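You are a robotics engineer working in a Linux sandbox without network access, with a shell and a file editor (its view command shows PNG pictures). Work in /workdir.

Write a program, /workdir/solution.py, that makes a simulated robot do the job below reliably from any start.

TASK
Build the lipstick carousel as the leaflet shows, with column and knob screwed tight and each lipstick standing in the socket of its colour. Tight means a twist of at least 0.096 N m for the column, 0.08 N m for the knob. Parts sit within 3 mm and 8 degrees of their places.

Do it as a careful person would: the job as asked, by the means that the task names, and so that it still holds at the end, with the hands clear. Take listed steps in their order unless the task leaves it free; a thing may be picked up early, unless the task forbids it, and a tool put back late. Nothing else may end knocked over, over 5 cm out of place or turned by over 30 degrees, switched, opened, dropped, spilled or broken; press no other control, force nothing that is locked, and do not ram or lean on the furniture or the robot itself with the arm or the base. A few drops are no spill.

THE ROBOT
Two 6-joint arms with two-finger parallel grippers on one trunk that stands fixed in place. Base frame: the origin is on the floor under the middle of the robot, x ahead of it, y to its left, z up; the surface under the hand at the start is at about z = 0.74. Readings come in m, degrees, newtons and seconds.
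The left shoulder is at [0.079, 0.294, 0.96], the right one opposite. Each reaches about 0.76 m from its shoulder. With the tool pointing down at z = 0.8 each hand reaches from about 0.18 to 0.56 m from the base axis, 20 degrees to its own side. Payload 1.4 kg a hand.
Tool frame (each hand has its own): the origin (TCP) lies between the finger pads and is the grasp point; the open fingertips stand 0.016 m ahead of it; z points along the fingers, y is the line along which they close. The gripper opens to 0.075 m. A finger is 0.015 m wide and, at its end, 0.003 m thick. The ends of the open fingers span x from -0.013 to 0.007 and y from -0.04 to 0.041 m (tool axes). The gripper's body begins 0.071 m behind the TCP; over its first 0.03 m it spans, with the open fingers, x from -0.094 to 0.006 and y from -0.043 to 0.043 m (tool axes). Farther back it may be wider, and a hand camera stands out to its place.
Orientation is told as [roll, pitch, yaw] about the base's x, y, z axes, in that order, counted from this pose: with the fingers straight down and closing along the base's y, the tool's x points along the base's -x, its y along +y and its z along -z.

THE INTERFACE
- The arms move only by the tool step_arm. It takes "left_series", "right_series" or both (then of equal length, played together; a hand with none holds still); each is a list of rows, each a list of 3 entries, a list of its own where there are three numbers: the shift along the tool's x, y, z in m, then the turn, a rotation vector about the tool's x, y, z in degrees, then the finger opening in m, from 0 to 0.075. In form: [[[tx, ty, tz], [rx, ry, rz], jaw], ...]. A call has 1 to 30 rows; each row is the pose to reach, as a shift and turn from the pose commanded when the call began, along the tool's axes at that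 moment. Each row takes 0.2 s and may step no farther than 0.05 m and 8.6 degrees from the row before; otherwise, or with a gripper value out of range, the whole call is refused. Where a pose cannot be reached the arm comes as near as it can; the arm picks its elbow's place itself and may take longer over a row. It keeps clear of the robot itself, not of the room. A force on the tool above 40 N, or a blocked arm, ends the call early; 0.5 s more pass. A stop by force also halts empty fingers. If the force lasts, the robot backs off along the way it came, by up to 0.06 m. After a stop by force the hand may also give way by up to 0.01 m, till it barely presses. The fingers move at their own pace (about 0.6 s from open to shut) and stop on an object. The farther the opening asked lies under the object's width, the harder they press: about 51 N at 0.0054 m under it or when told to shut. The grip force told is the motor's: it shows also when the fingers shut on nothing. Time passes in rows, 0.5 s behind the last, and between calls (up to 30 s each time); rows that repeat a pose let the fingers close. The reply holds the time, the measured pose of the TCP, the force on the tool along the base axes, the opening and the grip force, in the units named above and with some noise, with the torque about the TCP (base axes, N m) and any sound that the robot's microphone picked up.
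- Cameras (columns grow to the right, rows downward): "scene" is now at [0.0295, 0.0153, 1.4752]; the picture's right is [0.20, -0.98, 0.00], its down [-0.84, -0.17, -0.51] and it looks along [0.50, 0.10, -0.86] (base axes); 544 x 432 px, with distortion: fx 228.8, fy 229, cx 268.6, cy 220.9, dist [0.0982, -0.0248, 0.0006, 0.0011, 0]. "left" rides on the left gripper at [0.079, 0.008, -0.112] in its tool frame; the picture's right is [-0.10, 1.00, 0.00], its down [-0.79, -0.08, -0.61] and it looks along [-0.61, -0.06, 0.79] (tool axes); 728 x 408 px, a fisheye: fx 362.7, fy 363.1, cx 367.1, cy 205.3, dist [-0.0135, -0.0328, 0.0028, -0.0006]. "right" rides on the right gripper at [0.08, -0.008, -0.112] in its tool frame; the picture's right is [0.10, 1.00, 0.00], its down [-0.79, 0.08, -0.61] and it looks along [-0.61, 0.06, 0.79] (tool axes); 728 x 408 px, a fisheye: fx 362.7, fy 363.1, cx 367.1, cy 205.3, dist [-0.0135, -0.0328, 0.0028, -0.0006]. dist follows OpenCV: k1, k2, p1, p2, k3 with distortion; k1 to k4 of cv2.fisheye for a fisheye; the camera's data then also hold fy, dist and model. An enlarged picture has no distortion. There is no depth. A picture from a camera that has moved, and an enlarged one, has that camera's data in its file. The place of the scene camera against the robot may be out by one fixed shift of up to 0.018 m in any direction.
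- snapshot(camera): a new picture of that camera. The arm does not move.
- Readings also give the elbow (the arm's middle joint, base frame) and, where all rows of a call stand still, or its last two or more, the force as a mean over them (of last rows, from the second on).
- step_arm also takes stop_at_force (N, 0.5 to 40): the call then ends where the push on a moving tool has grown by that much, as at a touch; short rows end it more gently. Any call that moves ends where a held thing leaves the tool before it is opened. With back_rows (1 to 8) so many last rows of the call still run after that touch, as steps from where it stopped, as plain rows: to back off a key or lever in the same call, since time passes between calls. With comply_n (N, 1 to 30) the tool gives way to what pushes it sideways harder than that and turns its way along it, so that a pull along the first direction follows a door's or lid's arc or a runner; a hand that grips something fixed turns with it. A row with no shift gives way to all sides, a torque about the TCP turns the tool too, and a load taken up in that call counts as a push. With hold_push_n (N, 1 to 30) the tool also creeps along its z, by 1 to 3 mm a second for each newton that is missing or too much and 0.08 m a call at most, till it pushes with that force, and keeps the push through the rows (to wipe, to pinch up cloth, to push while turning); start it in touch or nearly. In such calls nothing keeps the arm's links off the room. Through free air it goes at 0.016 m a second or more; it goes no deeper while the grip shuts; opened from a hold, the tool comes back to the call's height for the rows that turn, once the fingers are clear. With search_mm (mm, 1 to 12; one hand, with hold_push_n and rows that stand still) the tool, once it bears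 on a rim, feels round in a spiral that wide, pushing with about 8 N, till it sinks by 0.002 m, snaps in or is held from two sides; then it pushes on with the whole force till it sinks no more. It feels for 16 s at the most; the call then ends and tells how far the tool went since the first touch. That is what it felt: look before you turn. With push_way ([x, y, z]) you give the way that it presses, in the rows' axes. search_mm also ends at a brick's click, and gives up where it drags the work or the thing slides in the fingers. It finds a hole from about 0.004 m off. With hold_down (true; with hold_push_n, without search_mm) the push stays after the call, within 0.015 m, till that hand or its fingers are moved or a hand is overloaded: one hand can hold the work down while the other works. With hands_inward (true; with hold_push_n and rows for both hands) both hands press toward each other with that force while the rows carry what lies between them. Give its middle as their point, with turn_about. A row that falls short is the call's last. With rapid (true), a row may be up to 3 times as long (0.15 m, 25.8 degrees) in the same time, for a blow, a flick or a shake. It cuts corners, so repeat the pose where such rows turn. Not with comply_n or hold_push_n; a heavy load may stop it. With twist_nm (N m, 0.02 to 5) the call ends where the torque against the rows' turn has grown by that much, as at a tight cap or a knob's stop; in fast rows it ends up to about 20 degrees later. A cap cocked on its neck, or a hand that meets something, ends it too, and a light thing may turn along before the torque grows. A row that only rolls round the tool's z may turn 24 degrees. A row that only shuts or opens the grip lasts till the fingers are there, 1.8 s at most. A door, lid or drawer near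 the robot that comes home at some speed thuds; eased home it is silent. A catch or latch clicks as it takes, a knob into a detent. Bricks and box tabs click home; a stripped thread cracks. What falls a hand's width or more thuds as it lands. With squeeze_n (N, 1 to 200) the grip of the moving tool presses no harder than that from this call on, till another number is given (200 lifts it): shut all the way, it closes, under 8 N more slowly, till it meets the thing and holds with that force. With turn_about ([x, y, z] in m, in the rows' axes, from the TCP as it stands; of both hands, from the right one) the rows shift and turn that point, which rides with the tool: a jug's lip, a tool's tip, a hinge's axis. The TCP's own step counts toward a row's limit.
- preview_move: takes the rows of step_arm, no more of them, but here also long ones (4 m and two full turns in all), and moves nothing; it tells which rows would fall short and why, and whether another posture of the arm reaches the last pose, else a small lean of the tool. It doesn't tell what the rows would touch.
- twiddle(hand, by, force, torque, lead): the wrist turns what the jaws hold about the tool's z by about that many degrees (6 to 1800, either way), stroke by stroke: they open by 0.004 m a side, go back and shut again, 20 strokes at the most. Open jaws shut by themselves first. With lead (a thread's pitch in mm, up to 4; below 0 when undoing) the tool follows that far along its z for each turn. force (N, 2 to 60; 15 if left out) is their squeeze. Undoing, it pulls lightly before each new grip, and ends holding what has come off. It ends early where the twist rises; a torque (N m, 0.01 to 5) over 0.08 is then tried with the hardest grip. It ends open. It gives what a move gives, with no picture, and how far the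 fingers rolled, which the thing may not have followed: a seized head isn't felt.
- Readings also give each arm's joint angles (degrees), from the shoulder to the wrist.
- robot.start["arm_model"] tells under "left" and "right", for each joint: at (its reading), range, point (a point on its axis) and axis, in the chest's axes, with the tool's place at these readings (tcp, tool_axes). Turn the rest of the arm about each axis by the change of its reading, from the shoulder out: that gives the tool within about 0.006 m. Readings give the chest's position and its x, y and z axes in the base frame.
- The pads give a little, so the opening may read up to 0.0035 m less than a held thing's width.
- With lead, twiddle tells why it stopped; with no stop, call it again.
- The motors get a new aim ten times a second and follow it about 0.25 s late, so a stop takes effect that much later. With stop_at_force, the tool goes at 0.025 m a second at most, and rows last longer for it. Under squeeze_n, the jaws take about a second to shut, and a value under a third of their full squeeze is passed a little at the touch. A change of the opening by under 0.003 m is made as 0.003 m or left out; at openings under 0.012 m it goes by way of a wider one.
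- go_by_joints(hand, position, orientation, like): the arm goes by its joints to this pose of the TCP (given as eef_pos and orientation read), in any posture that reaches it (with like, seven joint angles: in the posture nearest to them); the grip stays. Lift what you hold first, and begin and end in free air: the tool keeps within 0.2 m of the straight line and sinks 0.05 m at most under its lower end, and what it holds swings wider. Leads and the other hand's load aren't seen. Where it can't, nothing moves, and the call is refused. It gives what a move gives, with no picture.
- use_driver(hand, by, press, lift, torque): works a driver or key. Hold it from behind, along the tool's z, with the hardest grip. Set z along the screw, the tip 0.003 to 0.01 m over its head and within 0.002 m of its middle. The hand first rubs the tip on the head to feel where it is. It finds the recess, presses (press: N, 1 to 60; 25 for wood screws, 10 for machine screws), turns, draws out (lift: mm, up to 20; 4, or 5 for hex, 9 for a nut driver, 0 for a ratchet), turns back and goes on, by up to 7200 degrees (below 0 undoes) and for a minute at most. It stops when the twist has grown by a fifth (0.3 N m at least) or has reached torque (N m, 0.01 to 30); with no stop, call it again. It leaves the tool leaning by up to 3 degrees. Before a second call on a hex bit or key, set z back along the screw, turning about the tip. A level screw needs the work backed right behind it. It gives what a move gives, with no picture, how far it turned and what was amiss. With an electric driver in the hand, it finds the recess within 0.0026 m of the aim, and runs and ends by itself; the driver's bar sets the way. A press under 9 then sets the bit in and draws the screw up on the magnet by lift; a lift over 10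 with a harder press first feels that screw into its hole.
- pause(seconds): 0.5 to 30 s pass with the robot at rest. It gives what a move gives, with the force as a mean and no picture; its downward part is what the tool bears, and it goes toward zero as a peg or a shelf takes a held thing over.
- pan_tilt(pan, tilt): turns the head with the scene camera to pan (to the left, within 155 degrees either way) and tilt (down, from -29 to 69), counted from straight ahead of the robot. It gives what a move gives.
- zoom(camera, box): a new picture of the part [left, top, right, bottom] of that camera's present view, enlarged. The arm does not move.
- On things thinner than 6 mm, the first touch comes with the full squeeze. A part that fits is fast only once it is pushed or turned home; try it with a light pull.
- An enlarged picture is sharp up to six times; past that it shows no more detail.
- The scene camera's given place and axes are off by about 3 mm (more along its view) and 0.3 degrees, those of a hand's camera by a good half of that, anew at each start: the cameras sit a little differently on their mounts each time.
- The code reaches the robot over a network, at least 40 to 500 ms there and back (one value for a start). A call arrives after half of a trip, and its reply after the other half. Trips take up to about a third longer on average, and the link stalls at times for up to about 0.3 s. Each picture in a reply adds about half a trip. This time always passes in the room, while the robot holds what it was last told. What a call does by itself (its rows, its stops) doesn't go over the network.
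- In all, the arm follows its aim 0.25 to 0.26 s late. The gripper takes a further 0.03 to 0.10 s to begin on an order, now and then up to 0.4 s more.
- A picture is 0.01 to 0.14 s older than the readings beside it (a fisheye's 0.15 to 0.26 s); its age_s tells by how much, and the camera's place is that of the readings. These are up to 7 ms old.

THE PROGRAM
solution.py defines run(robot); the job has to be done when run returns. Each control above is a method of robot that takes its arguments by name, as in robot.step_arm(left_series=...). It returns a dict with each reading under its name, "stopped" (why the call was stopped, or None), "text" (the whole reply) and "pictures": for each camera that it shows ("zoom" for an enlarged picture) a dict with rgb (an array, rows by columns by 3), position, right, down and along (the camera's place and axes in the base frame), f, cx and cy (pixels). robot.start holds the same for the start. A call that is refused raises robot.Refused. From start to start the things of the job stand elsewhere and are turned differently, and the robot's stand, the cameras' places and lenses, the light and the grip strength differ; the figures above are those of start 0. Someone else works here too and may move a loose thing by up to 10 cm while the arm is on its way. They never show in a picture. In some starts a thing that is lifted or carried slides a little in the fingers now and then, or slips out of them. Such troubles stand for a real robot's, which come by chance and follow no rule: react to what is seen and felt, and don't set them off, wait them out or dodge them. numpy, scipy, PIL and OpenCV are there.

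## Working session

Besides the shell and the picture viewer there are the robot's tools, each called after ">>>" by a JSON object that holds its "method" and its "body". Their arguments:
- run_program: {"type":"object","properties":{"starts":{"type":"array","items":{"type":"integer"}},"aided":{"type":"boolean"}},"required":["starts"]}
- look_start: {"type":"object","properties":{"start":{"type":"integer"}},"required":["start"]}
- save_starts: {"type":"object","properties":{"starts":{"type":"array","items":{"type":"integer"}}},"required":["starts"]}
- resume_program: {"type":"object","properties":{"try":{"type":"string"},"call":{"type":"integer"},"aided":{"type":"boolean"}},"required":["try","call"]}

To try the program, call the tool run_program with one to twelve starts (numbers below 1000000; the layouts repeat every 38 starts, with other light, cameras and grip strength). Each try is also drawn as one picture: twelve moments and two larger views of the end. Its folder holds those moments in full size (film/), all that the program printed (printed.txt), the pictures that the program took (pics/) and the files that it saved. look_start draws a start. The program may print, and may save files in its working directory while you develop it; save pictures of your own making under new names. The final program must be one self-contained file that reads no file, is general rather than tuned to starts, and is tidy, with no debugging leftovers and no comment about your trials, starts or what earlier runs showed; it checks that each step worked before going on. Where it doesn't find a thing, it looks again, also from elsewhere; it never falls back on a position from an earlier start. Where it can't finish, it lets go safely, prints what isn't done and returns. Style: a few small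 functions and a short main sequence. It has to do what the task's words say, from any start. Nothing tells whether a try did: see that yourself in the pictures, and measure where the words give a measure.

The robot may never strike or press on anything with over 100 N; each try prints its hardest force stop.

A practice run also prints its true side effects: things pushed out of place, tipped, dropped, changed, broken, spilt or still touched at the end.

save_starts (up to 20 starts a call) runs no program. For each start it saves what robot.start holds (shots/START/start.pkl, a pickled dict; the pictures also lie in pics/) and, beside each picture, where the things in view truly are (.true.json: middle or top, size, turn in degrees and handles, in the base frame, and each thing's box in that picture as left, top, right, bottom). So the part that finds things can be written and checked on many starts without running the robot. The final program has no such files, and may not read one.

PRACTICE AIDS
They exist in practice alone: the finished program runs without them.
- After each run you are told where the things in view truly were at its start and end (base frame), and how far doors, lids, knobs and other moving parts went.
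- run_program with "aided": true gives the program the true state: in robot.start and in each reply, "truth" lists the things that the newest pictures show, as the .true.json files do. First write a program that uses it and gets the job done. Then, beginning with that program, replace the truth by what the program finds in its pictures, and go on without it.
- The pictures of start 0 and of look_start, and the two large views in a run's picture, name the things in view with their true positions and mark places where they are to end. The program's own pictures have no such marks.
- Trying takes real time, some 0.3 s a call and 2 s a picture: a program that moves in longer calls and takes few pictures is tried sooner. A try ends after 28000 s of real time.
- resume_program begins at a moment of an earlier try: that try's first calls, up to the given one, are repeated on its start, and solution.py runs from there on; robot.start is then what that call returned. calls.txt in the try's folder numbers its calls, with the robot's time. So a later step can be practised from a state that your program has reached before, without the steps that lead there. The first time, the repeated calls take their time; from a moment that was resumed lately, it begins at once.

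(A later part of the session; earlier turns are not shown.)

>>> {"method": "run_program", "body": {"starts": [12,13,14,15], "aided": true}}

```text
start 12: the program ran to its end; ended at 1744 s after 815 calls; force stops 0; side effects: none; picture: runs/037_start12/film.png
truly, at the start (base frame, m): bearing ring middle [0.395, 0.204, 0.756], turned 69.0 degrees; lower tier middle [0.419, 0.405, 0.767], turned -153.0 degrees; divider middle [0.478, 0.268, 0.782], turned 0.0 degrees; divider middle [0.478, 0.238, 0.782], turned 0.0 degrees; divider middle [0.478, 0.208, 0.782], turned 0.0 degrees; divider middle [0.478, 0.178, 0.782], turned 0.0 degrees; upper tier middle [0.353, -0.231, 0.764], turned -42.0 degrees; lipstick middle [0.542, -0.002, 0.776], turned 48.0 degrees; lipstick middle [0.576, -0.066, 0.75], turned -92.0 degrees; lipstick middle [0.289, -0.116, 0.75], turned -95.0 degrees; lipstick middle [0.337, -0.021, 0.788], turned 18.0 degrees; lipstick middle [0.566, 0.06, 0.76], turned -76.0 degrees; column middle [0.596, 0.242, 0.752], turned 176.0 degrees; knob middle [0.386, -0.031, 0.766], turned -59.0 degrees; carousel foot middle [0.43, 0.09, 0.785], turned -90.0 degrees; carousel board middle [0.43, 0.09, 0.752], turned -90.0 degrees
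truly, at the end (base frame, m): lower tier middle [0.429, 0.089, 0.791], turned 177.0 degrees; divider middle [0.474, 0.084, 0.811], turned -3.0 degrees; divider middle [0.426, 0.043, 0.811], turned -93.0 degrees; divider middle [0.431, 0.134, 0.811], turned -93.0 degrees; divider middle [0.383, 0.089, 0.811], turned -3.0 degrees; upper tier middle [0.429, 0.089, 0.87], turned -48.0 degrees; lipstick middle [0.397, 0.061, 0.899], turned 76.0 degrees; lipstick middle [0.446, 0.051, 0.899], turned 69.0 degrees; lipstick middle [0.471, 0.093, 0.899], turned 145.0 degrees; lipstick middle [0.438, 0.13, 0.899], turned -2.0 degrees; lipstick middle [0.392, 0.111, 0.899], turned -29.0 degrees; column middle [0.429, 0.089, 0.851], turned 162.0 degrees; knob middle [0.429, 0.089, 0.897], turned -65.0 degrees; carousel foot middle [0.429, 0.089, 0.785], turned -94.0 degrees; carousel board middle [0.43, 0.09, 0.752], turned -90.0 degrees
truly, parts that move: bathroom door turns from 0 (shut) to 100 (open) degrees: 0 at the start, 0 to 0 on the way, 0 at the end
done ['divider [45.0,-5.0,59.0] t6', 'divider [-46.0,0.0,59.0] t6'] foot [-1.0,-1.0]

start 13: the program ran to its end; ended at 1996 s after 883 calls; force stops 0; side effects: none; picture: runs/037_start13/film.png
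truly, at the start (base frame, m): bearing ring middle [0.318, 0.208, 0.756], turned -90.0 degrees; lower tier middle [0.322, 0.431, 0.767], turned -12.0 degrees; divider middle [0.428, 0.268, 0.782], turned 0.0 degrees; divider middle [0.428, 0.238, 0.782], turned 0.0 degrees; divider middle [0.428, 0.208, 0.782], turned 0.0 degrees; divider middle [0.428, 0.178, 0.782], turned 0.0 degrees; upper tier middle [0.307, -0.238, 0.764], turned 83.0 degrees; lipstick middle [0.236, 0.113, 0.75], turned -80.0 degrees; lipstick middle [0.349, -0.098, 0.788], turned 24.0 degrees; lipstick middle [0.519, -0.129, 0.75], turned -91.0 degrees; lipstick middle [0.472, 0.017, 0.788], turned -23.0 degrees; lipstick middle [0.516, 0.055, 0.759], turned 88.0 degrees; column middle [0.31, -0.047, 0.764], turned 147.0 degrees; knob middle [0.225, 0.037, 0.754], turned -55.0 degrees; carousel foot middle [0.38, 0.09, 0.785], turned -90.0 degrees; carousel board middle [0.38, 0.09, 0.752], turned -90.0 degrees
truly, at the end (base frame, m): lower tier middle [0.379, 0.09, 0.791], turned 87.0 degrees; divider middle [0.425, 0.085, 0.811], turned -3.0 degrees; divider middle [0.377, 0.044, 0.811], turned -93.0 degrees; divider middle [0.334, 0.093, 0.811], turned -3.0 degrees; divider middle [0.382, 0.136, 0.811], turned -93.0 degrees; upper tier middle [0.38, 0.09, 0.87], turned 14.0 degrees; lipstick middle [0.39, 0.05, 0.899], turned 54.0 degrees; lipstick middle [0.421, 0.087, 0.899], turned 32.0 degrees; lipstick middle [0.395, 0.13, 0.899], turned -71.0 degrees; lipstick middle [0.347, 0.117, 0.899], turned 68.0 degrees; lipstick middle [0.344, 0.068, 0.899], turned 78.0 degrees; column middle [0.38, 0.09, 0.851], turned 104.0 degrees; knob middle [0.38, 0.09, 0.897], turned -28.0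 degrees; carousel foot middle [0.38, 0.09, 0.785], turned -94.0 degrees; carousel board middle [0.38, 0.09, 0.752], turned -90.0 degrees
truly, parts that move: bathroom door turns from 0 (shut) to 100 (open) degrees: 0 at the start, 0 to 0 on the way, 0 at the end
done ['divider [45.0,-5.0,59.0] t6'] foot [0.0,0.0]

start 14: the program ran to its end; ended at 5824 s after 2434 calls; force stops 0; side effects: none; picture: runs/037_start14/film.png
truly, at the start (base frame, m): bearing ring middle [0.323, 0.191, 0.753], turned -79.0 degrees; lower tier middle [0.382, 0.4, 0.767], turned -56.0 degrees; divider middle [0.478, 0.268, 0.782], turned 0.0 degrees; divider middle [0.478, 0.238, 0.782], turned 0.0 degrees; divider middle [0.478, 0.208, 0.782], turned 0.0 degrees; divider middle [0.478, 0.178, 0.782], turned 0.0 degrees; upper tier middle [0.377, -0.187, 0.764], turned 88.0 degrees; lipstick middle [0.385, -0.282, 0.788], turned 42.0 degrees; lipstick middle [0.474, -0.002, 0.788], turned 87.0 degrees; lipstick middle [0.584, -0.234, 0.75], turned 92.0 degrees; lipstick middle [0.567, -0.086, 0.75], turned 91.0 degrees; lipstick middle [0.585, 0.135, 0.75], turned 83.0 degrees; column middle [0.311, 0.075, 0.755], turned 115.0 degrees; knob middle [0.526, 0.069, 0.766], turned 119.0 degrees; carousel foot middle [0.43, 0.09, 0.785], turned -90.0 degrees; carousel board middle [0.43, 0.09, 0.752], turned -90.0 degrees
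truly, at the end (base frame, m): lower tier middle [0.429, 0.09, 0.791], turned -159.0 degrees; divider middle [0.473, 0.106, 0.811], turned 21.0 degrees; divider middle [0.448, 0.048, 0.811], turned -69.0 degrees; divider middle [0.414, 0.132, 0.811], turned -70.0 degrees; divider middle [0.387, 0.074, 0.811], turned 21.0 degrees; upper tier middle [0.43, 0.09, 0.87], turned 163.0 degrees; lipstick middle [0.443, 0.129, 0.899], turned 143.0 degrees; lipstick middle [0.396, 0.114, 0.899], turned 91.0 degrees; lipstick middle [0.444, 0.049, 0.899], turned 179.0 degrees; lipstick middle [0.473, 0.09, 0.899], turned 7.0 degrees; column middle [0.43, 0.09, 0.851], turned 95.0 degrees; knob middle [0.43, 0.09, 0.897], turned -57.0 degrees; carousel foot middle [0.43, 0.09, 0.785], turned -91.0 degrees; carousel board middle [0.43, 0.09, 0.752], turned -90.0 degrees
truly, parts that move: bathroom door turns from 0 (shut) to 100 (open) degrees: 0 at the start, 0 to 0 on the way, 0 at the end
trouble 10 the pink lipstick is not to be found

start 15: the program ran to its end; ended at 1747 s after 768 calls; force stops 0; side effects: none; picture: runs/037_start15/film.png
truly, at the start (base frame, m): bearing ring middle [0.373, -0.022, 0.753], turned 16.0 degrees; lower tier middle [0.443, 0.352, 0.767], turned 106.0 degrees; divider middle [0.528, 0.168, 0.782], turned 0.0 degrees; divider middle [0.528, 0.138, 0.782], turned 0.0 degrees; divider middle [0.528, 0.108, 0.782], turned 0.0 degrees; divider middle [0.528, 0.078, 0.782], turned 0.0 degrees; upper tier middle [0.572, -0.29, 0.764], turned -167.0 degrees; lipstick middle [0.51, -0.189, 0.788], turned -115.0 degrees; lipstick middle [0.386, 0.102, 0.788], turned -89.0 degrees; lipstick middle [0.351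, -0.232, 0.776], turned -25.0 degrees; lipstick middle [0.446, -0.395, 0.788], turned 51.0 degrees; lipstick middle [0.546, -0.17, 0.788], turned -90.0 degrees; column middle [0.584, -0.005, 0.764], turned 79.0 degrees; knob middle [0.445, -0.164, 0.766], turned -30.0 degrees; carousel foot middle [0.48, -0.01, 0.785], turned -90.0 degrees; carousel board middle [0.48, -0.01, 0.752], turned -90.0 degrees
truly, at the end (base frame, m): lower tier middle [0.481, -0.011, 0.791], turned -2.0 degrees; divider middle [0.483, 0.035, 0.811], turned 88.0 degrees; divider middle [0.479, -0.056, 0.811], turned -92.0 degrees; divider middle [0.526, -0.013, 0.811], turned -2.0 degrees; divider middle [0.435, -0.009, 0.811], turned -2.0 degrees; upper tier middle [0.48, -0.011, 0.87], turned -127.0 degrees; lipstick middle [0.446, 0.014, 0.899], turned -123.0 degrees; lipstick middle [0.446, -0.035, 0.899], turned -81.0 degrees; lipstick middle [0.492, -0.052, 0.899], turned -56.0 degrees; lipstick middle [0.522, -0.012, 0.899], turned 129.0 degrees; lipstick middle [0.495, 0.029, 0.899], turned -43.0 degrees; column middle [0.48, -0.011, 0.851], turned -163.0 degrees; knob middle [0.48, -0.011, 0.897], turned -123.0 degrees
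truly, parts that move: bathroom door turns from 0 (shut) to 100 (open) degrees: 0 at the start, 0 to 0 on the way, 0 at the end
done OK foot [0.0,-1.0]
```

```bash
cd /workdir; export PYTHONPATH=$PYTHONPATH:/workdir/tools OMP_NUM_THREADS=1; wc -l src/*; python tools/sum.py 037 | head -120
```

```text
   113 src/10_geometry.py
   172 src/20_shapes.py
   111 src/25_parts.py
   299 src/30_vision.py
   237 src/35_finding.py
    57 src/40_gripper.py
   108 src/45_kinematics.py
   220 src/50_arm.py
   135 src/55_grips.py
   173 src/60_bench.py
   156 src/65_search.py
   172 src/68_planning.py
   211 src/70_handling.py
   143 src/80_main.py
  2307 total
== 037_start12 ## DONE 814 1738.7 | 28 takes 0 short ', 'divider [-46.0,0.0,59.0] t6'] foot [-1.0,-1.0]
 # 0 build_in bearing ring call 15
   aside brown lipstick
 # 5 screw column call 327
   TRUTH call 383 divider at [44,-6,59] t6 off 6
   TRUTH call 383 divider at [-7,-47,59] t6 off 6
 # 7 build_in knob call 417
   TRUTH call 444 divider at [-47,-1,59] t6 off 4
 # 10 build_in red lipstick call 540
 INJECT slip call 577 at [99,-256,118]
 !! put call 579: injected slip
   TRUTH call 585 lipstick at [179,-286,-2] t90 off 139
 found call 591 [('orange','l','[179,-286,-2]',90,1)]
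   stopped 769 row 10 (left hand): the arm was blocked
 !! take call 769: the left arm was stopped in row 10 (left hand): the arm was blocked; the commanded pose is now the measured one
   stopped 770 row 3 (left hand): the arm was blocked (forearm on something outside)
 !! take call 770: the left arm was stopped in row 3 (left hand): the arm was blocked (forearm on something outside); the commanded pose is now the measured one
   stopped 771 row 3 (left hand): the arm was blocked
 !! take call 771: the left arm was stopped in row 3 (left hand): the arm was blocked; the commanded pose is now the measured one
   stopped 772 row 3 (left hand): the arm was blocked
 !! take call 772: the left arm was stopped in row 3 (left hand): the arm was blocked; the commanded pose is now the measured one
== 037_start13 ## DONE 881 1985.7 | 22 takes 0 short one ['divider [45.0,-5.0,59.0] t6'] foot [0.0,0.0]
 # 0 build_in bearing ring call 21
   aside red lipstick
   aside brown lipstick
 # 4 build_in column call 293
   dabs [2.3,3.9,3.6,8.3] [-0.2,-0.1,2.3]
 # 7 build_in knob call 441
 !! take call 445: things have moved
   TRUTH call 465 knob at [-63,-334,14] t90 off 5
 # 8 screw knob call 491
   TRUTH call 570 divider at [45,-5,59] t6 off 6
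 # 10 build_in red lipstick call 577
   TRUTH call 622 divider at [-3,-46,59] t0 off 4
 INJECT slip call 659 at [41,-2,148]
 !! put call 661: injected slip
   TRUTH call 667 lipstick at [42,-3,147] t0 off 37
 found call 752 [('orange','m','[42,-2,184]',0,0)]
   TRUTH call 798 lipstick at [42,-2,147] t0 off 37
 !! build_in call 858: the orange lipstick is not to be found
 found call 872 [('orange','l','[41,-3,147]',1,0)]
== 037_start14  !! build_in call 2433: the pink lipstic | 20 takes 0 short trouble 10 the pink lipstick is not to be found
 # 0 build_in bearing ring call 15
   aside brown lipstick
   aside column
   aside knob
 # 10 build_in red lipstick call 553
 INJECT slip call 618 at [-137,-223,48]
 !! put call 620: injected slip
   TRUTH call 626 lipstick at [-245,-177,-696] t90 off 756
 found call 725 [('pink l','m','[-116,-194,49]',90,0)]
 !! build_in call 810: the pink lipstick is not to be found
 found call 914 [('pink l','m','[-116,-194,49]',90,0)]
 !! build_in call 914: the pink lipstick is not to be found
 found call 1017 [('pink l','m','[-116,-194,49]',90,0)]
 !! build_in call 1017: the pink lipstick is not to be found
 found call 1112 [('pink l','m','[-116,-194,49]',90,0)]
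 !! build_in call 1112: the pink lipstick is not to be found
 !! call 1429 gone: pink lipstick ([-46.9,9.2,-22.4],108.5,0)
 !! see_part call 1429: the pink lipstick is not where it should be
 !! call 2021 gone: pink lipstick ([-1.3,-49.1,-22.5],120.7,0)
 !! see_part call 2021: the pink lipstick is not where it should be
== 037_start15 ## DONE 767 1741.5 | 16 takes 2 short done OK foot [0.0,-1.0]
 # 0 build_in bearing ring call 17
   aside column
   pinch 45.8
 # 1 build_in lower tier call 107
   TRUTH call 119 lower tier at [1,0,95] t1 off 6
 # 2 build_in divider call 135
   SHORT 218 row 1 (row 1: the arm can't take that pose from this posture; short by 0.004 m and 0 degrees)
   SHORT 225 row 3 (row 3: the arm can't take that pose from this posture; short by 0.004 m and 0 degrees)
   dabs [1.5,1.8,1.6,2.3,8.2] [0.5,-0.2,0]
 # 4 build_in column call 283
   dabs [0.6,2,1.4,2.6,2.5,5.2] [-1.6,-1.6,0.6]
 # 5 screw column call 317
   TRUTH call 377 divider at [-2,46,59] t6 off 18
   TRUTH call 377 divider at [3,-45,59] t6 off 19
   TRUTH call 377 divider at [47,0,59] t0 off 17
   TRUTH call 377 divider at [-44,0,59] t0 off 15
 # 6 build_in upper tier call 377
   dabs [2,1.1,1.5,1.3,1.1,1.3,1.2,5.8] [1.6,-1.9,0]
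 # 7 build_in knob call 420
 INJECT slip call 429 at [-2,-113,96]
 !! put call 431: injected slip
   TRUTH call 437 knob at [-1,-113,22] t0 off 88
 found call 446 [('knob','l','[-1,-113,21]',2,0)]
   TRUTH call 458 knob at [2,0,180] t2 off 4
   dabs [0.8,1.1,0,0.6,0.1,0.2,-0.3,-1.3,-0,-1.1] [0,0,0]
   enter False [0.6,-0.7,0.3,0.4,-1.9,3.1] [-0,0,5]
   TRUTH call 487 divider at [0,-46,59] t0 off 14
 # 8 screw knob call 500
   TRUTH call 599 divider at [3,45,59] t0 off 12
 # 10 build_in red lipstick call 609
   dabs [1.7,2,2.3,6.9] [0.2,1.5,0]
```

```bash
cd /workdir; cat src/80_main* ; cat src/70_handling*
```

```text
# ---------------------------------------------------------------- the job

def bring(bench, part, move, seat=None):
    """Carries out a move to a seat, or else to a station. Returns whether there was a move."""
    if move:
        take(bench, part, move)
        put(bench, move.arm, seat or Seat(GROUND, part.kind.alike(move.goal)), move.goal)
    return bool(move)


def hand_over(bench, divider, seat):
    """Brings a fallen divider into a seat by way of both hands. Returns whether there was a way."""
    first, second = best_handover(bench, divider, seat) or (None, None)
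    if first:
        giver = first.arm
        take(bench, divider, first, 4 * MM)
        bench.travel(giver, first.goal @ giver.grip)
        see_grip(bench, giver, [bench.look(giver)])
        divider.flat = False
        bring(bench, divider, second._replace(start=giver.held @ inv(first.goal) @ second.start), seat)
    return bool(first)


def advance(bench, part):
    """Brings a part into its seat, or to a station for a new grip. Returns whether there was a way."""
    seat, grips = seat_for(bench, part), takeable(bench, part)
    move = best_move(bench, part, seat, grips)
    if part.kind is DIVIDER:
        return bring(bench, part, move, seat) or hand_over(bench, part, seat)
    detour = (not move or move.merit < -DETOUR - 0.5) and best_detour(bench, part, seat, grips)
    if detour and (not move or detour.merit > move.merit):
        return bring(bench, part, detour)
    return bring(bench, part, move, seat)


def move_aside(bench, part):
    """Brings a part to a station from which it can get to its seat. Returns whether there was a way."""
    if part.kind is DIVIDER:
        return False
    return bring(bench, part, best_detour(bench, part, seat_for(bench, part), takeable(bench, part)))


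def make_room(bench, parts):
    """Moves newly found parts aside, other than these, that would be in the carousel's way."""
    for part in bench.parts:
        if part.new and part.state == "loose" and part not in parts and part.kind not in (RING, LOWER_TIER, DIVIDER):
            if in_the_way(bench, part):
                move_aside(bench, part)
            part.new = False


def unseated(bench, parts):
    """Those of the parts that are not in their seats; the others count as built in from now on."""
    for part in parts:
        if part.state == "loose" and seat_for(bench, part).has(part):
            place = seat_for(bench, part).nearest(part.pose)
            part.state, part.pose = "built", frame(Z, place[:3, 3], part.pose[:3, 0])
    return [part for part in parts if part.state != "built"]


def build_in(bench, *parts):
    """Brings parts into their seats, in any order; a part that hinders them is moved aside."""
    for _ in range(7 * len(parts)):
        find_lost(bench)
        make_room(bench, parts)
        left = unseated(bench, parts)
        loose = [part for part in left if part.state == "loose"]
        if not left:
            return
        hinder = [other for other in bench.parts_that_are("loose")
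                  if any(0 < norm(other.middle - part.middle) < part.kind.size + other.kind.size for part in loose)]
        if not any(advance(bench, part) for part in loose) and not any(move_aside(bench, part) for part in hinder):
            break
    raise Trouble(f"the {left[0].kind.name} is {'out of reach' if loose else 'not to be found'}")


def check(bench, *parts):
    """Looks at the carousel from all round, and puts back those of the parts that have left their seats."""
    views = []
    for _ in range(3):
        views.append(bench.look_at(np.mean([part.middle for part in parts], 0), None, 0.25, views))
    follow_carousel(bench, views)
    for part in parts:
        if part.state == "built":
            with contextlib.suppress(Trouble):
                see_part(bench, part, views, 0.7 * MM, 0.3)
            unseated(bench, [part])
    build_in(bench, *parts)


def free_hands(bench):
    """Empties both hands; a part that has left the fingers is lost."""
    for arm in bench.arms:
        if arm.part:
            arm.part.state, arm.part.pose, arm.part.flat = "held" if arm.holds() else "lost", arm.held, False
        if arm.opening == 0 and not (arm.part and arm.holds()):
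            let_go(arm)
    for arm in bench.arms:
        if arm.part:
            set_down(bench, arm)


def insist(bench, step, *parts):
    """Does a step; after trouble it frees the hands, finds what is lost and tries again."""
    for attempts_left in range(7 + 2 * len(parts), -1, -1):
        try:
            free_hands(bench)
            find_lost(bench)
            return step(bench, *parts)
        except (Trouble, ValueError, bench.robot.Refused):
            if not attempts_left:
                raise
            for part in bench.parts_that_are("missing"):
                part.state = "lost" if part in parts else "missing"


def steps_for(bench):
    """The leaflet's steps in their order."""
    ring, lower, upper, column, knob = map(bench.part, (RING, LOWER_TIER, UPPER_TIER, COLUMN, KNOB))
    dividers, lipsticks = bench.parts[:4], list(map(bench.part, LIPSTICKS))
    return [(build_in, ring), (build_in, lower), (build_in, *dividers), (check, *dividers),
            (build_in, column), (screw, column), (build_in, upper), (build_in, knob), (screw, knob),
            (read_collars,), (build_in, *lipsticks), (check, *lipsticks)]


def run(robot):
    bench = Bench(robot)
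    steps = steps_for(bench)
    try:
        bench.find_own_place()
        while steps:
            insist(bench, *steps[0])
            steps.pop(0)
    except (Trouble, ValueError, robot.Refused) as trouble:
        left = [f"{step.__name__.replace('_', ' ')} {part.kind.name}"
                for step, *parts in steps if step in (build_in, screw) for part in parts
                if step is screw or part.state != "built"]
        print(f"Stopped because {trouble}. Not done: {', '.join(left) or 'the last check'}.")
    with contextlib.suppress(Trouble):
        free_hands(bench)
    for arm in bench.arms:
        with contextlib.suppress(Trouble):
            bench.park(arm)
# ---------------------------------------------------------------- taking, putting and screwing

SQUEEZE = 40
FIRM = 0.15


def pinch(arm, squeeze):
    arm.jaws(0, squeeze_n=squeeze)
    if not -min(3.5 * MM, 0.7 * arm.span) < arm.width - arm.span < 3 * MM:
        raise Trouble("the fingers did not find the part")


def lift(bench, arm):
    """Lifts what the hand has just pinched, well clear of the post; a divider is first righted in its slot."""
    held = arm.held
    if arm.part.kind is DIVIDER and held[2, 2] > np.cos(10 * DEG):
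        held = frame(Z, carry(held, 5 * MM * Z), held[:3, 0]) @ shift(z=-5 * MM)
    on_post = norm((held - bench.part(FOOT).pose)[:2, 3]) < 15 * MM and held[2, 3] < 0.12
    tool, lifted = held @ arm.grip, shift(z=LIFT * (2 if on_post else 1)) @ held @ arm.grip
    arm.drive([*between(arm.tool, tool, 2 * MM, 2 * DEG), *between(tool, lifted, 8 * MM)])


def take(bench, part, move, deeper=0.0):
    """Looks at a part from close by, pinches it and lifts it; the other hand lets go of it if it has it."""
    arm, grip, part.pose = move.arm, move.grip["tool"], move.start
    arm.span, arm.opening = move.grip["width"], move.grip["width"] + SPARE
    bench.travel(arm, part.pose @ grip @ BACK)
    see_part(bench, part, [bench.look(arm)], 1.5 * MM)
    if arm.miss(part.pose @ grip @ BACK) > 9 * MM or bench.parts_that_are("lost"):
        raise Trouble("things have moved")
    part.state, grip = "lost", grip @ shift(z=deeper)
    arm.move(part.pose @ grip @ shift(z=-22 * MM), 10 * MM)
    arm.move(part.pose @ grip, 6 * MM, touch=deeper > 0)
    if not deeper and arm.miss(part.pose @ grip) > 1.2 * MM:
        arm.move(part.pose @ grip)
    pinch(arm, SQUEEZE)
    off = gap(HERE, inv(part.pose @ grip) @ arm.tool)
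    arm.part, arm.grip, part.state = part, grip @ pose(off[:3] * Y, off[3:] * (X + Z)), "held"
    if bench.other(arm).part:
        let_go(bench.other(arm))
    lift(bench, arm)


def touch_down(arm, tool, drops):
    """Lowers the tool step by step from a pose till it falls behind. Returns how far it has sunk."""
    for drop in drops:
        arm.drive([shift(z=-drop) @ tool], touch=True)
        sunk = (tool - arm.tool)[2, 3]
        if sunk < drop - 2.2 * MM:
            break
    return sunk


def feel_in(arm, mouth, depth, ways):
    """Dabs the held part on and round the mouth of its seat, given as a pose of the tool, till it
    slips in. ways are the two level directions in which to try.

    A shallow seat is told from its rim by first touching down beside it.
    """
    beside = pose(at=4 * MM * unit(np.cross(Z, (mouth - arm.shoulder)[:3, 3])) * (depth < 7 * MM)) @ mouth
    for height in (11, 7.5, 4):
        arm.move(shift(z=height * MM) @ beside, 6 * MM)
    rim = touch_down(arm, beside, np.arange(1.5, 9, 1.5) * MM) if depth < 7 * MM else 0
    row = np.arange(-10, 1)
    stir = 1.8 * MM * np.sin(2 * np.pi * row[:, None] / [5, 7])
    sunk = rim + np.interp(row, [-10, -8, 0], [-4.5, -1, 3]) * MM
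    for aside in np.vstack([[0, 0], 1.5 * MM * circle(5)[[0, 2, 4, 1, 3], :2], 3 * MM * circle(3)[:, :2]]):
        lifted = shift(z=3 * MM) @ arm.tool
        arm.drive([lifted, *pose(at=(aside + stir) @ ways - np.outer(sunk, Z)) @ mouth], rest=0, touch=True)
        drops = rim + np.arange(4.5 * MM, min(depth + 3.5 * MM, 8 * MM), 3 * MM)
        if touch_down(arm, pose(at=aside @ ways) @ mouth, drops) > rim + min(0.55 * depth, 5 * MM):
            off = (arm.tool - mouth)[:3, 3] @ ways.T @ ways - rim * Z
            arm.grip = inv(pose(at=-off) @ arm.held) @ arm.tool
            return True
    return False


def slip_in(arm, goal, depth):
    return feel_in(arm, shift(z=depth) @ goal @ arm.grip, depth, np.array([X, Y]))


def tip_in(arm, goal, depth):
    """Sets one corner of the held divider into its slot, draws it to the slot's end and rights it."""
    def tipped(end, inward, sunk, angle, aside=0.0):
        corner = shift(end * (25 - inward) * MM, aside, depth - sunk * MM)
        return goal @ corner @ spin(Y, end * angle * DEG) @ shift(-end * 25 * MM) @ arm.grip

    ends = np.array([-1, 1])
    end = ends[np.argmax(np.minimum(arm.reach(tipped(ends, 5, 0, 10)), 3 * DEG) + ends * arm.grip[0, 3] / 10)]
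    if not feel_in(arm, tipped(end, 5, 0, 10), depth, np.array([goal[:3, 1], 0 * Y])):
        return False
    row = np.arange(-21, 1)
    inward, angle = np.interp(row, [-21, -17, -4, 0], [5, -3, -3, 0]), np.interp(row, [-16, -4], [10, 0])
    arm.drive(tipped(end, inward, 6, angle, 1.2 * MM * np.sin(2 * np.pi * row / 5)), rest=0, touch=True)
    return touch_down(arm, tipped(end, 0, 0, 0), [6 * MM, 8.5 * MM]) > 5.5 * MM


def let_go(arm):
    """Lets a part come to rest between the barely opened fingers, then draws the hand back."""
    width, arm.part = arm.width + 1 * MM, None
    arm.jaws(width + 3 * MM, rest=5)
    arm.jaws(width + SPARE)
    arm.move(arm.tool @ BACK, 10 * MM)


def enter(bench, arm, seat, goal):
    """Lines the held part up over a seat and starts it in. Returns the place, and the arms that look on."""
    for attempt in range(6):
        if attempt % 2:
            bench.park(bench.other(arm))
        if arm.miss(shift(z=seat.rise) @ goal @ arm.grip) > 4 * MM:
            bench.travel(arm, shift(z=seat.rise) @ goal @ arm.grip)
        views = ([] if attempt % 2 else bench.watch(arm, seat.rise)) + [bench.look(arm)]
        follow_carousel(bench, views)
        see_grip(bench, arm, views)
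        goal, lost = seat.nearest(goal), bench.parts_that_are("lost")
        if lost:
            find_lost(bench)
            bench.park(bench.other(arm))
        if lost or arm.miss(shift(z=seat.rise) @ goal @ arm.grip) > 5 * MM:
            goal = best_place(bench, arm, seat, goal)
            if goal is None:
                break
        if not lost and arm.miss(shift(z=seat.rise) @ goal @ arm.grip) < 9 * MM:
            if not seat.depth:
                arm.move(shift(z=8 * MM) @ goal @ arm.grip, 6 * MM)
            if not seat.depth or (tip_in if arm.part.kind is DIVIDER else slip_in)(arm, goal, seat.depth):
                return goal, [view.arm for view in views]
            arm.move(shift(z=seat.rise) @ goal @ arm.grip, 6 * MM)
    raise Trouble(f"the {arm.part.kind.name} does not go in")


def put(bench, arm, seat, goal):
    """Brings the held part into a seat, lets go of it and sees where it has come to rest."""
    part = arm.part
    goal, lookers = enter(bench, arm, seat, goal)
    arm.move(goal @ arm.grip, 4 * MM, touch=True)
    part.state, part.pose, part.flat = "loose", goal, not seat.depth
    let_go(arm)
    views = [bench.look(looker) for looker in lookers]
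    follow_carousel(bench, views)
    part.pose = seat.nearest(goal)
    if see_part(bench, part, views, 0.7 * MM, 0) < 0.6:
        part.pose = seat.nearest(goal)
        see_part(bench, part, views + [bench.look_at(part.middle, None, 0.22, views)], 0.7 * MM)


def set_down(bench, arm):
    """Puts a held divider back in the rack, or else the held part on a free spot, from as low as can be."""
    part, arm.span = arm.part, arm.width + 1 * MM
    if room_for(part.kind.skin, arm.held, bench.things()) < 10 * MM:
        lift(bench, arm)
    if part.kind is DIVIDER:
        rack = free_slots(bench, part, GROUND, shift(*np.transpose(RACK) * MM), 12 * MM)
        goal = best_place(bench, arm, rack)
        with contextlib.suppress(Trouble):
            if goal is not None:
                return put(bench, arm, rack, goal)
    spots = np.concatenate([part.kind.alike(T) for T in stations(bench, part)])
    for drop in (0, 4, 10, 20, 40) if arm.holds() else ():
        goal = best_place(bench, arm, Seat(GROUND, shift(z=drop * MM) @ spots))
        if goal is not None:
            return put(bench, arm, Seat(GROUND, part.kind.alike(goal)), goal)
    raise Trouble(f"the {part.kind.name} has not been set down")


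def turn(arm, way, squeeze, press):
    """Pinches at the first of these poses, turns through them pressing down, and goes back open.

    Returns the twist that the part put up at the end.
    """
    arm.settle(way[0], 1.5 * MM)
    pinch(arm, squeeze)
    sunk = np.minimum(np.arange(1, len(way) + 1) * 1.5 * MM, press)
    arm.drive(shift(z=-sunk) @ way, rest=0, touch=True)
    loaded = arm.twist
    arm.jaws(arm.span + SPARE)
    twist = loaded - arm.twist
    arm.drive(way[::-1])
    return twist


def wind_down(arm, part, way, rows):
    """Turns a part by so many rows of a way, with a grip that slips at the thread's end."""
    while rows > 0:
        steps = min(len(way) - 1, max(int(rows), 4))
        turn(arm, part.pose @ way[:steps + 1], 15, 2 * MM)
        sunk = min(PITCH * steps / ROWS_A_TURN, part.pose[2, 3] - TIGHT[part.kind])
        part.pose, rows = shift(z=-sunk) @ part.pose, rows - steps


def screw(bench, part):
    """Turns a part down its thread, then firmly till it is tight."""
    arm, arm.span, way = best_stroke(bench, part)
    arm.opening = arm.span + SPARE
    bench.travel(arm, part.pose @ way[0] @ BACK)
    follow_carousel(bench, [bench.look(arm)])
    rows = ROWS_A_TURN * (part.pose[2, 3] - TIGHT[part.kind]) / PITCH
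    for squeeze in (40, 40, 45, 50, 55):
        wind_down(arm, part, way, rows + ROWS_A_TURN / 6)
        twist, rows = turn(arm, part.pose @ between(way[0], way[2], 1, 1.5 * DEG), squeeze, 4 * MM), ROWS_A_TURN / 4
        if twist > FIRM:
            break
    arm.move(arm.tool @ BACK, 10 * MM)
    views = [bench.look(arm)]
    follow_carousel(bench, views)
    doubt = spread(0.3 * DEG, [0.5 * MM, 0.5 * MM, 3 * MM])
    proud = Fit(part.kind.shape, part.pose, doubt, views, bench.things(part), slop=0.25 * MM).pose[2, 3] - TIGHT[part.kind]
    if twist < FIRM or proud > 3 * MM:
        part.pose = shift(z=max(proud, 0)) @ part.pose
        raise Trouble(f"the {part.kind.name} is not tight")
```

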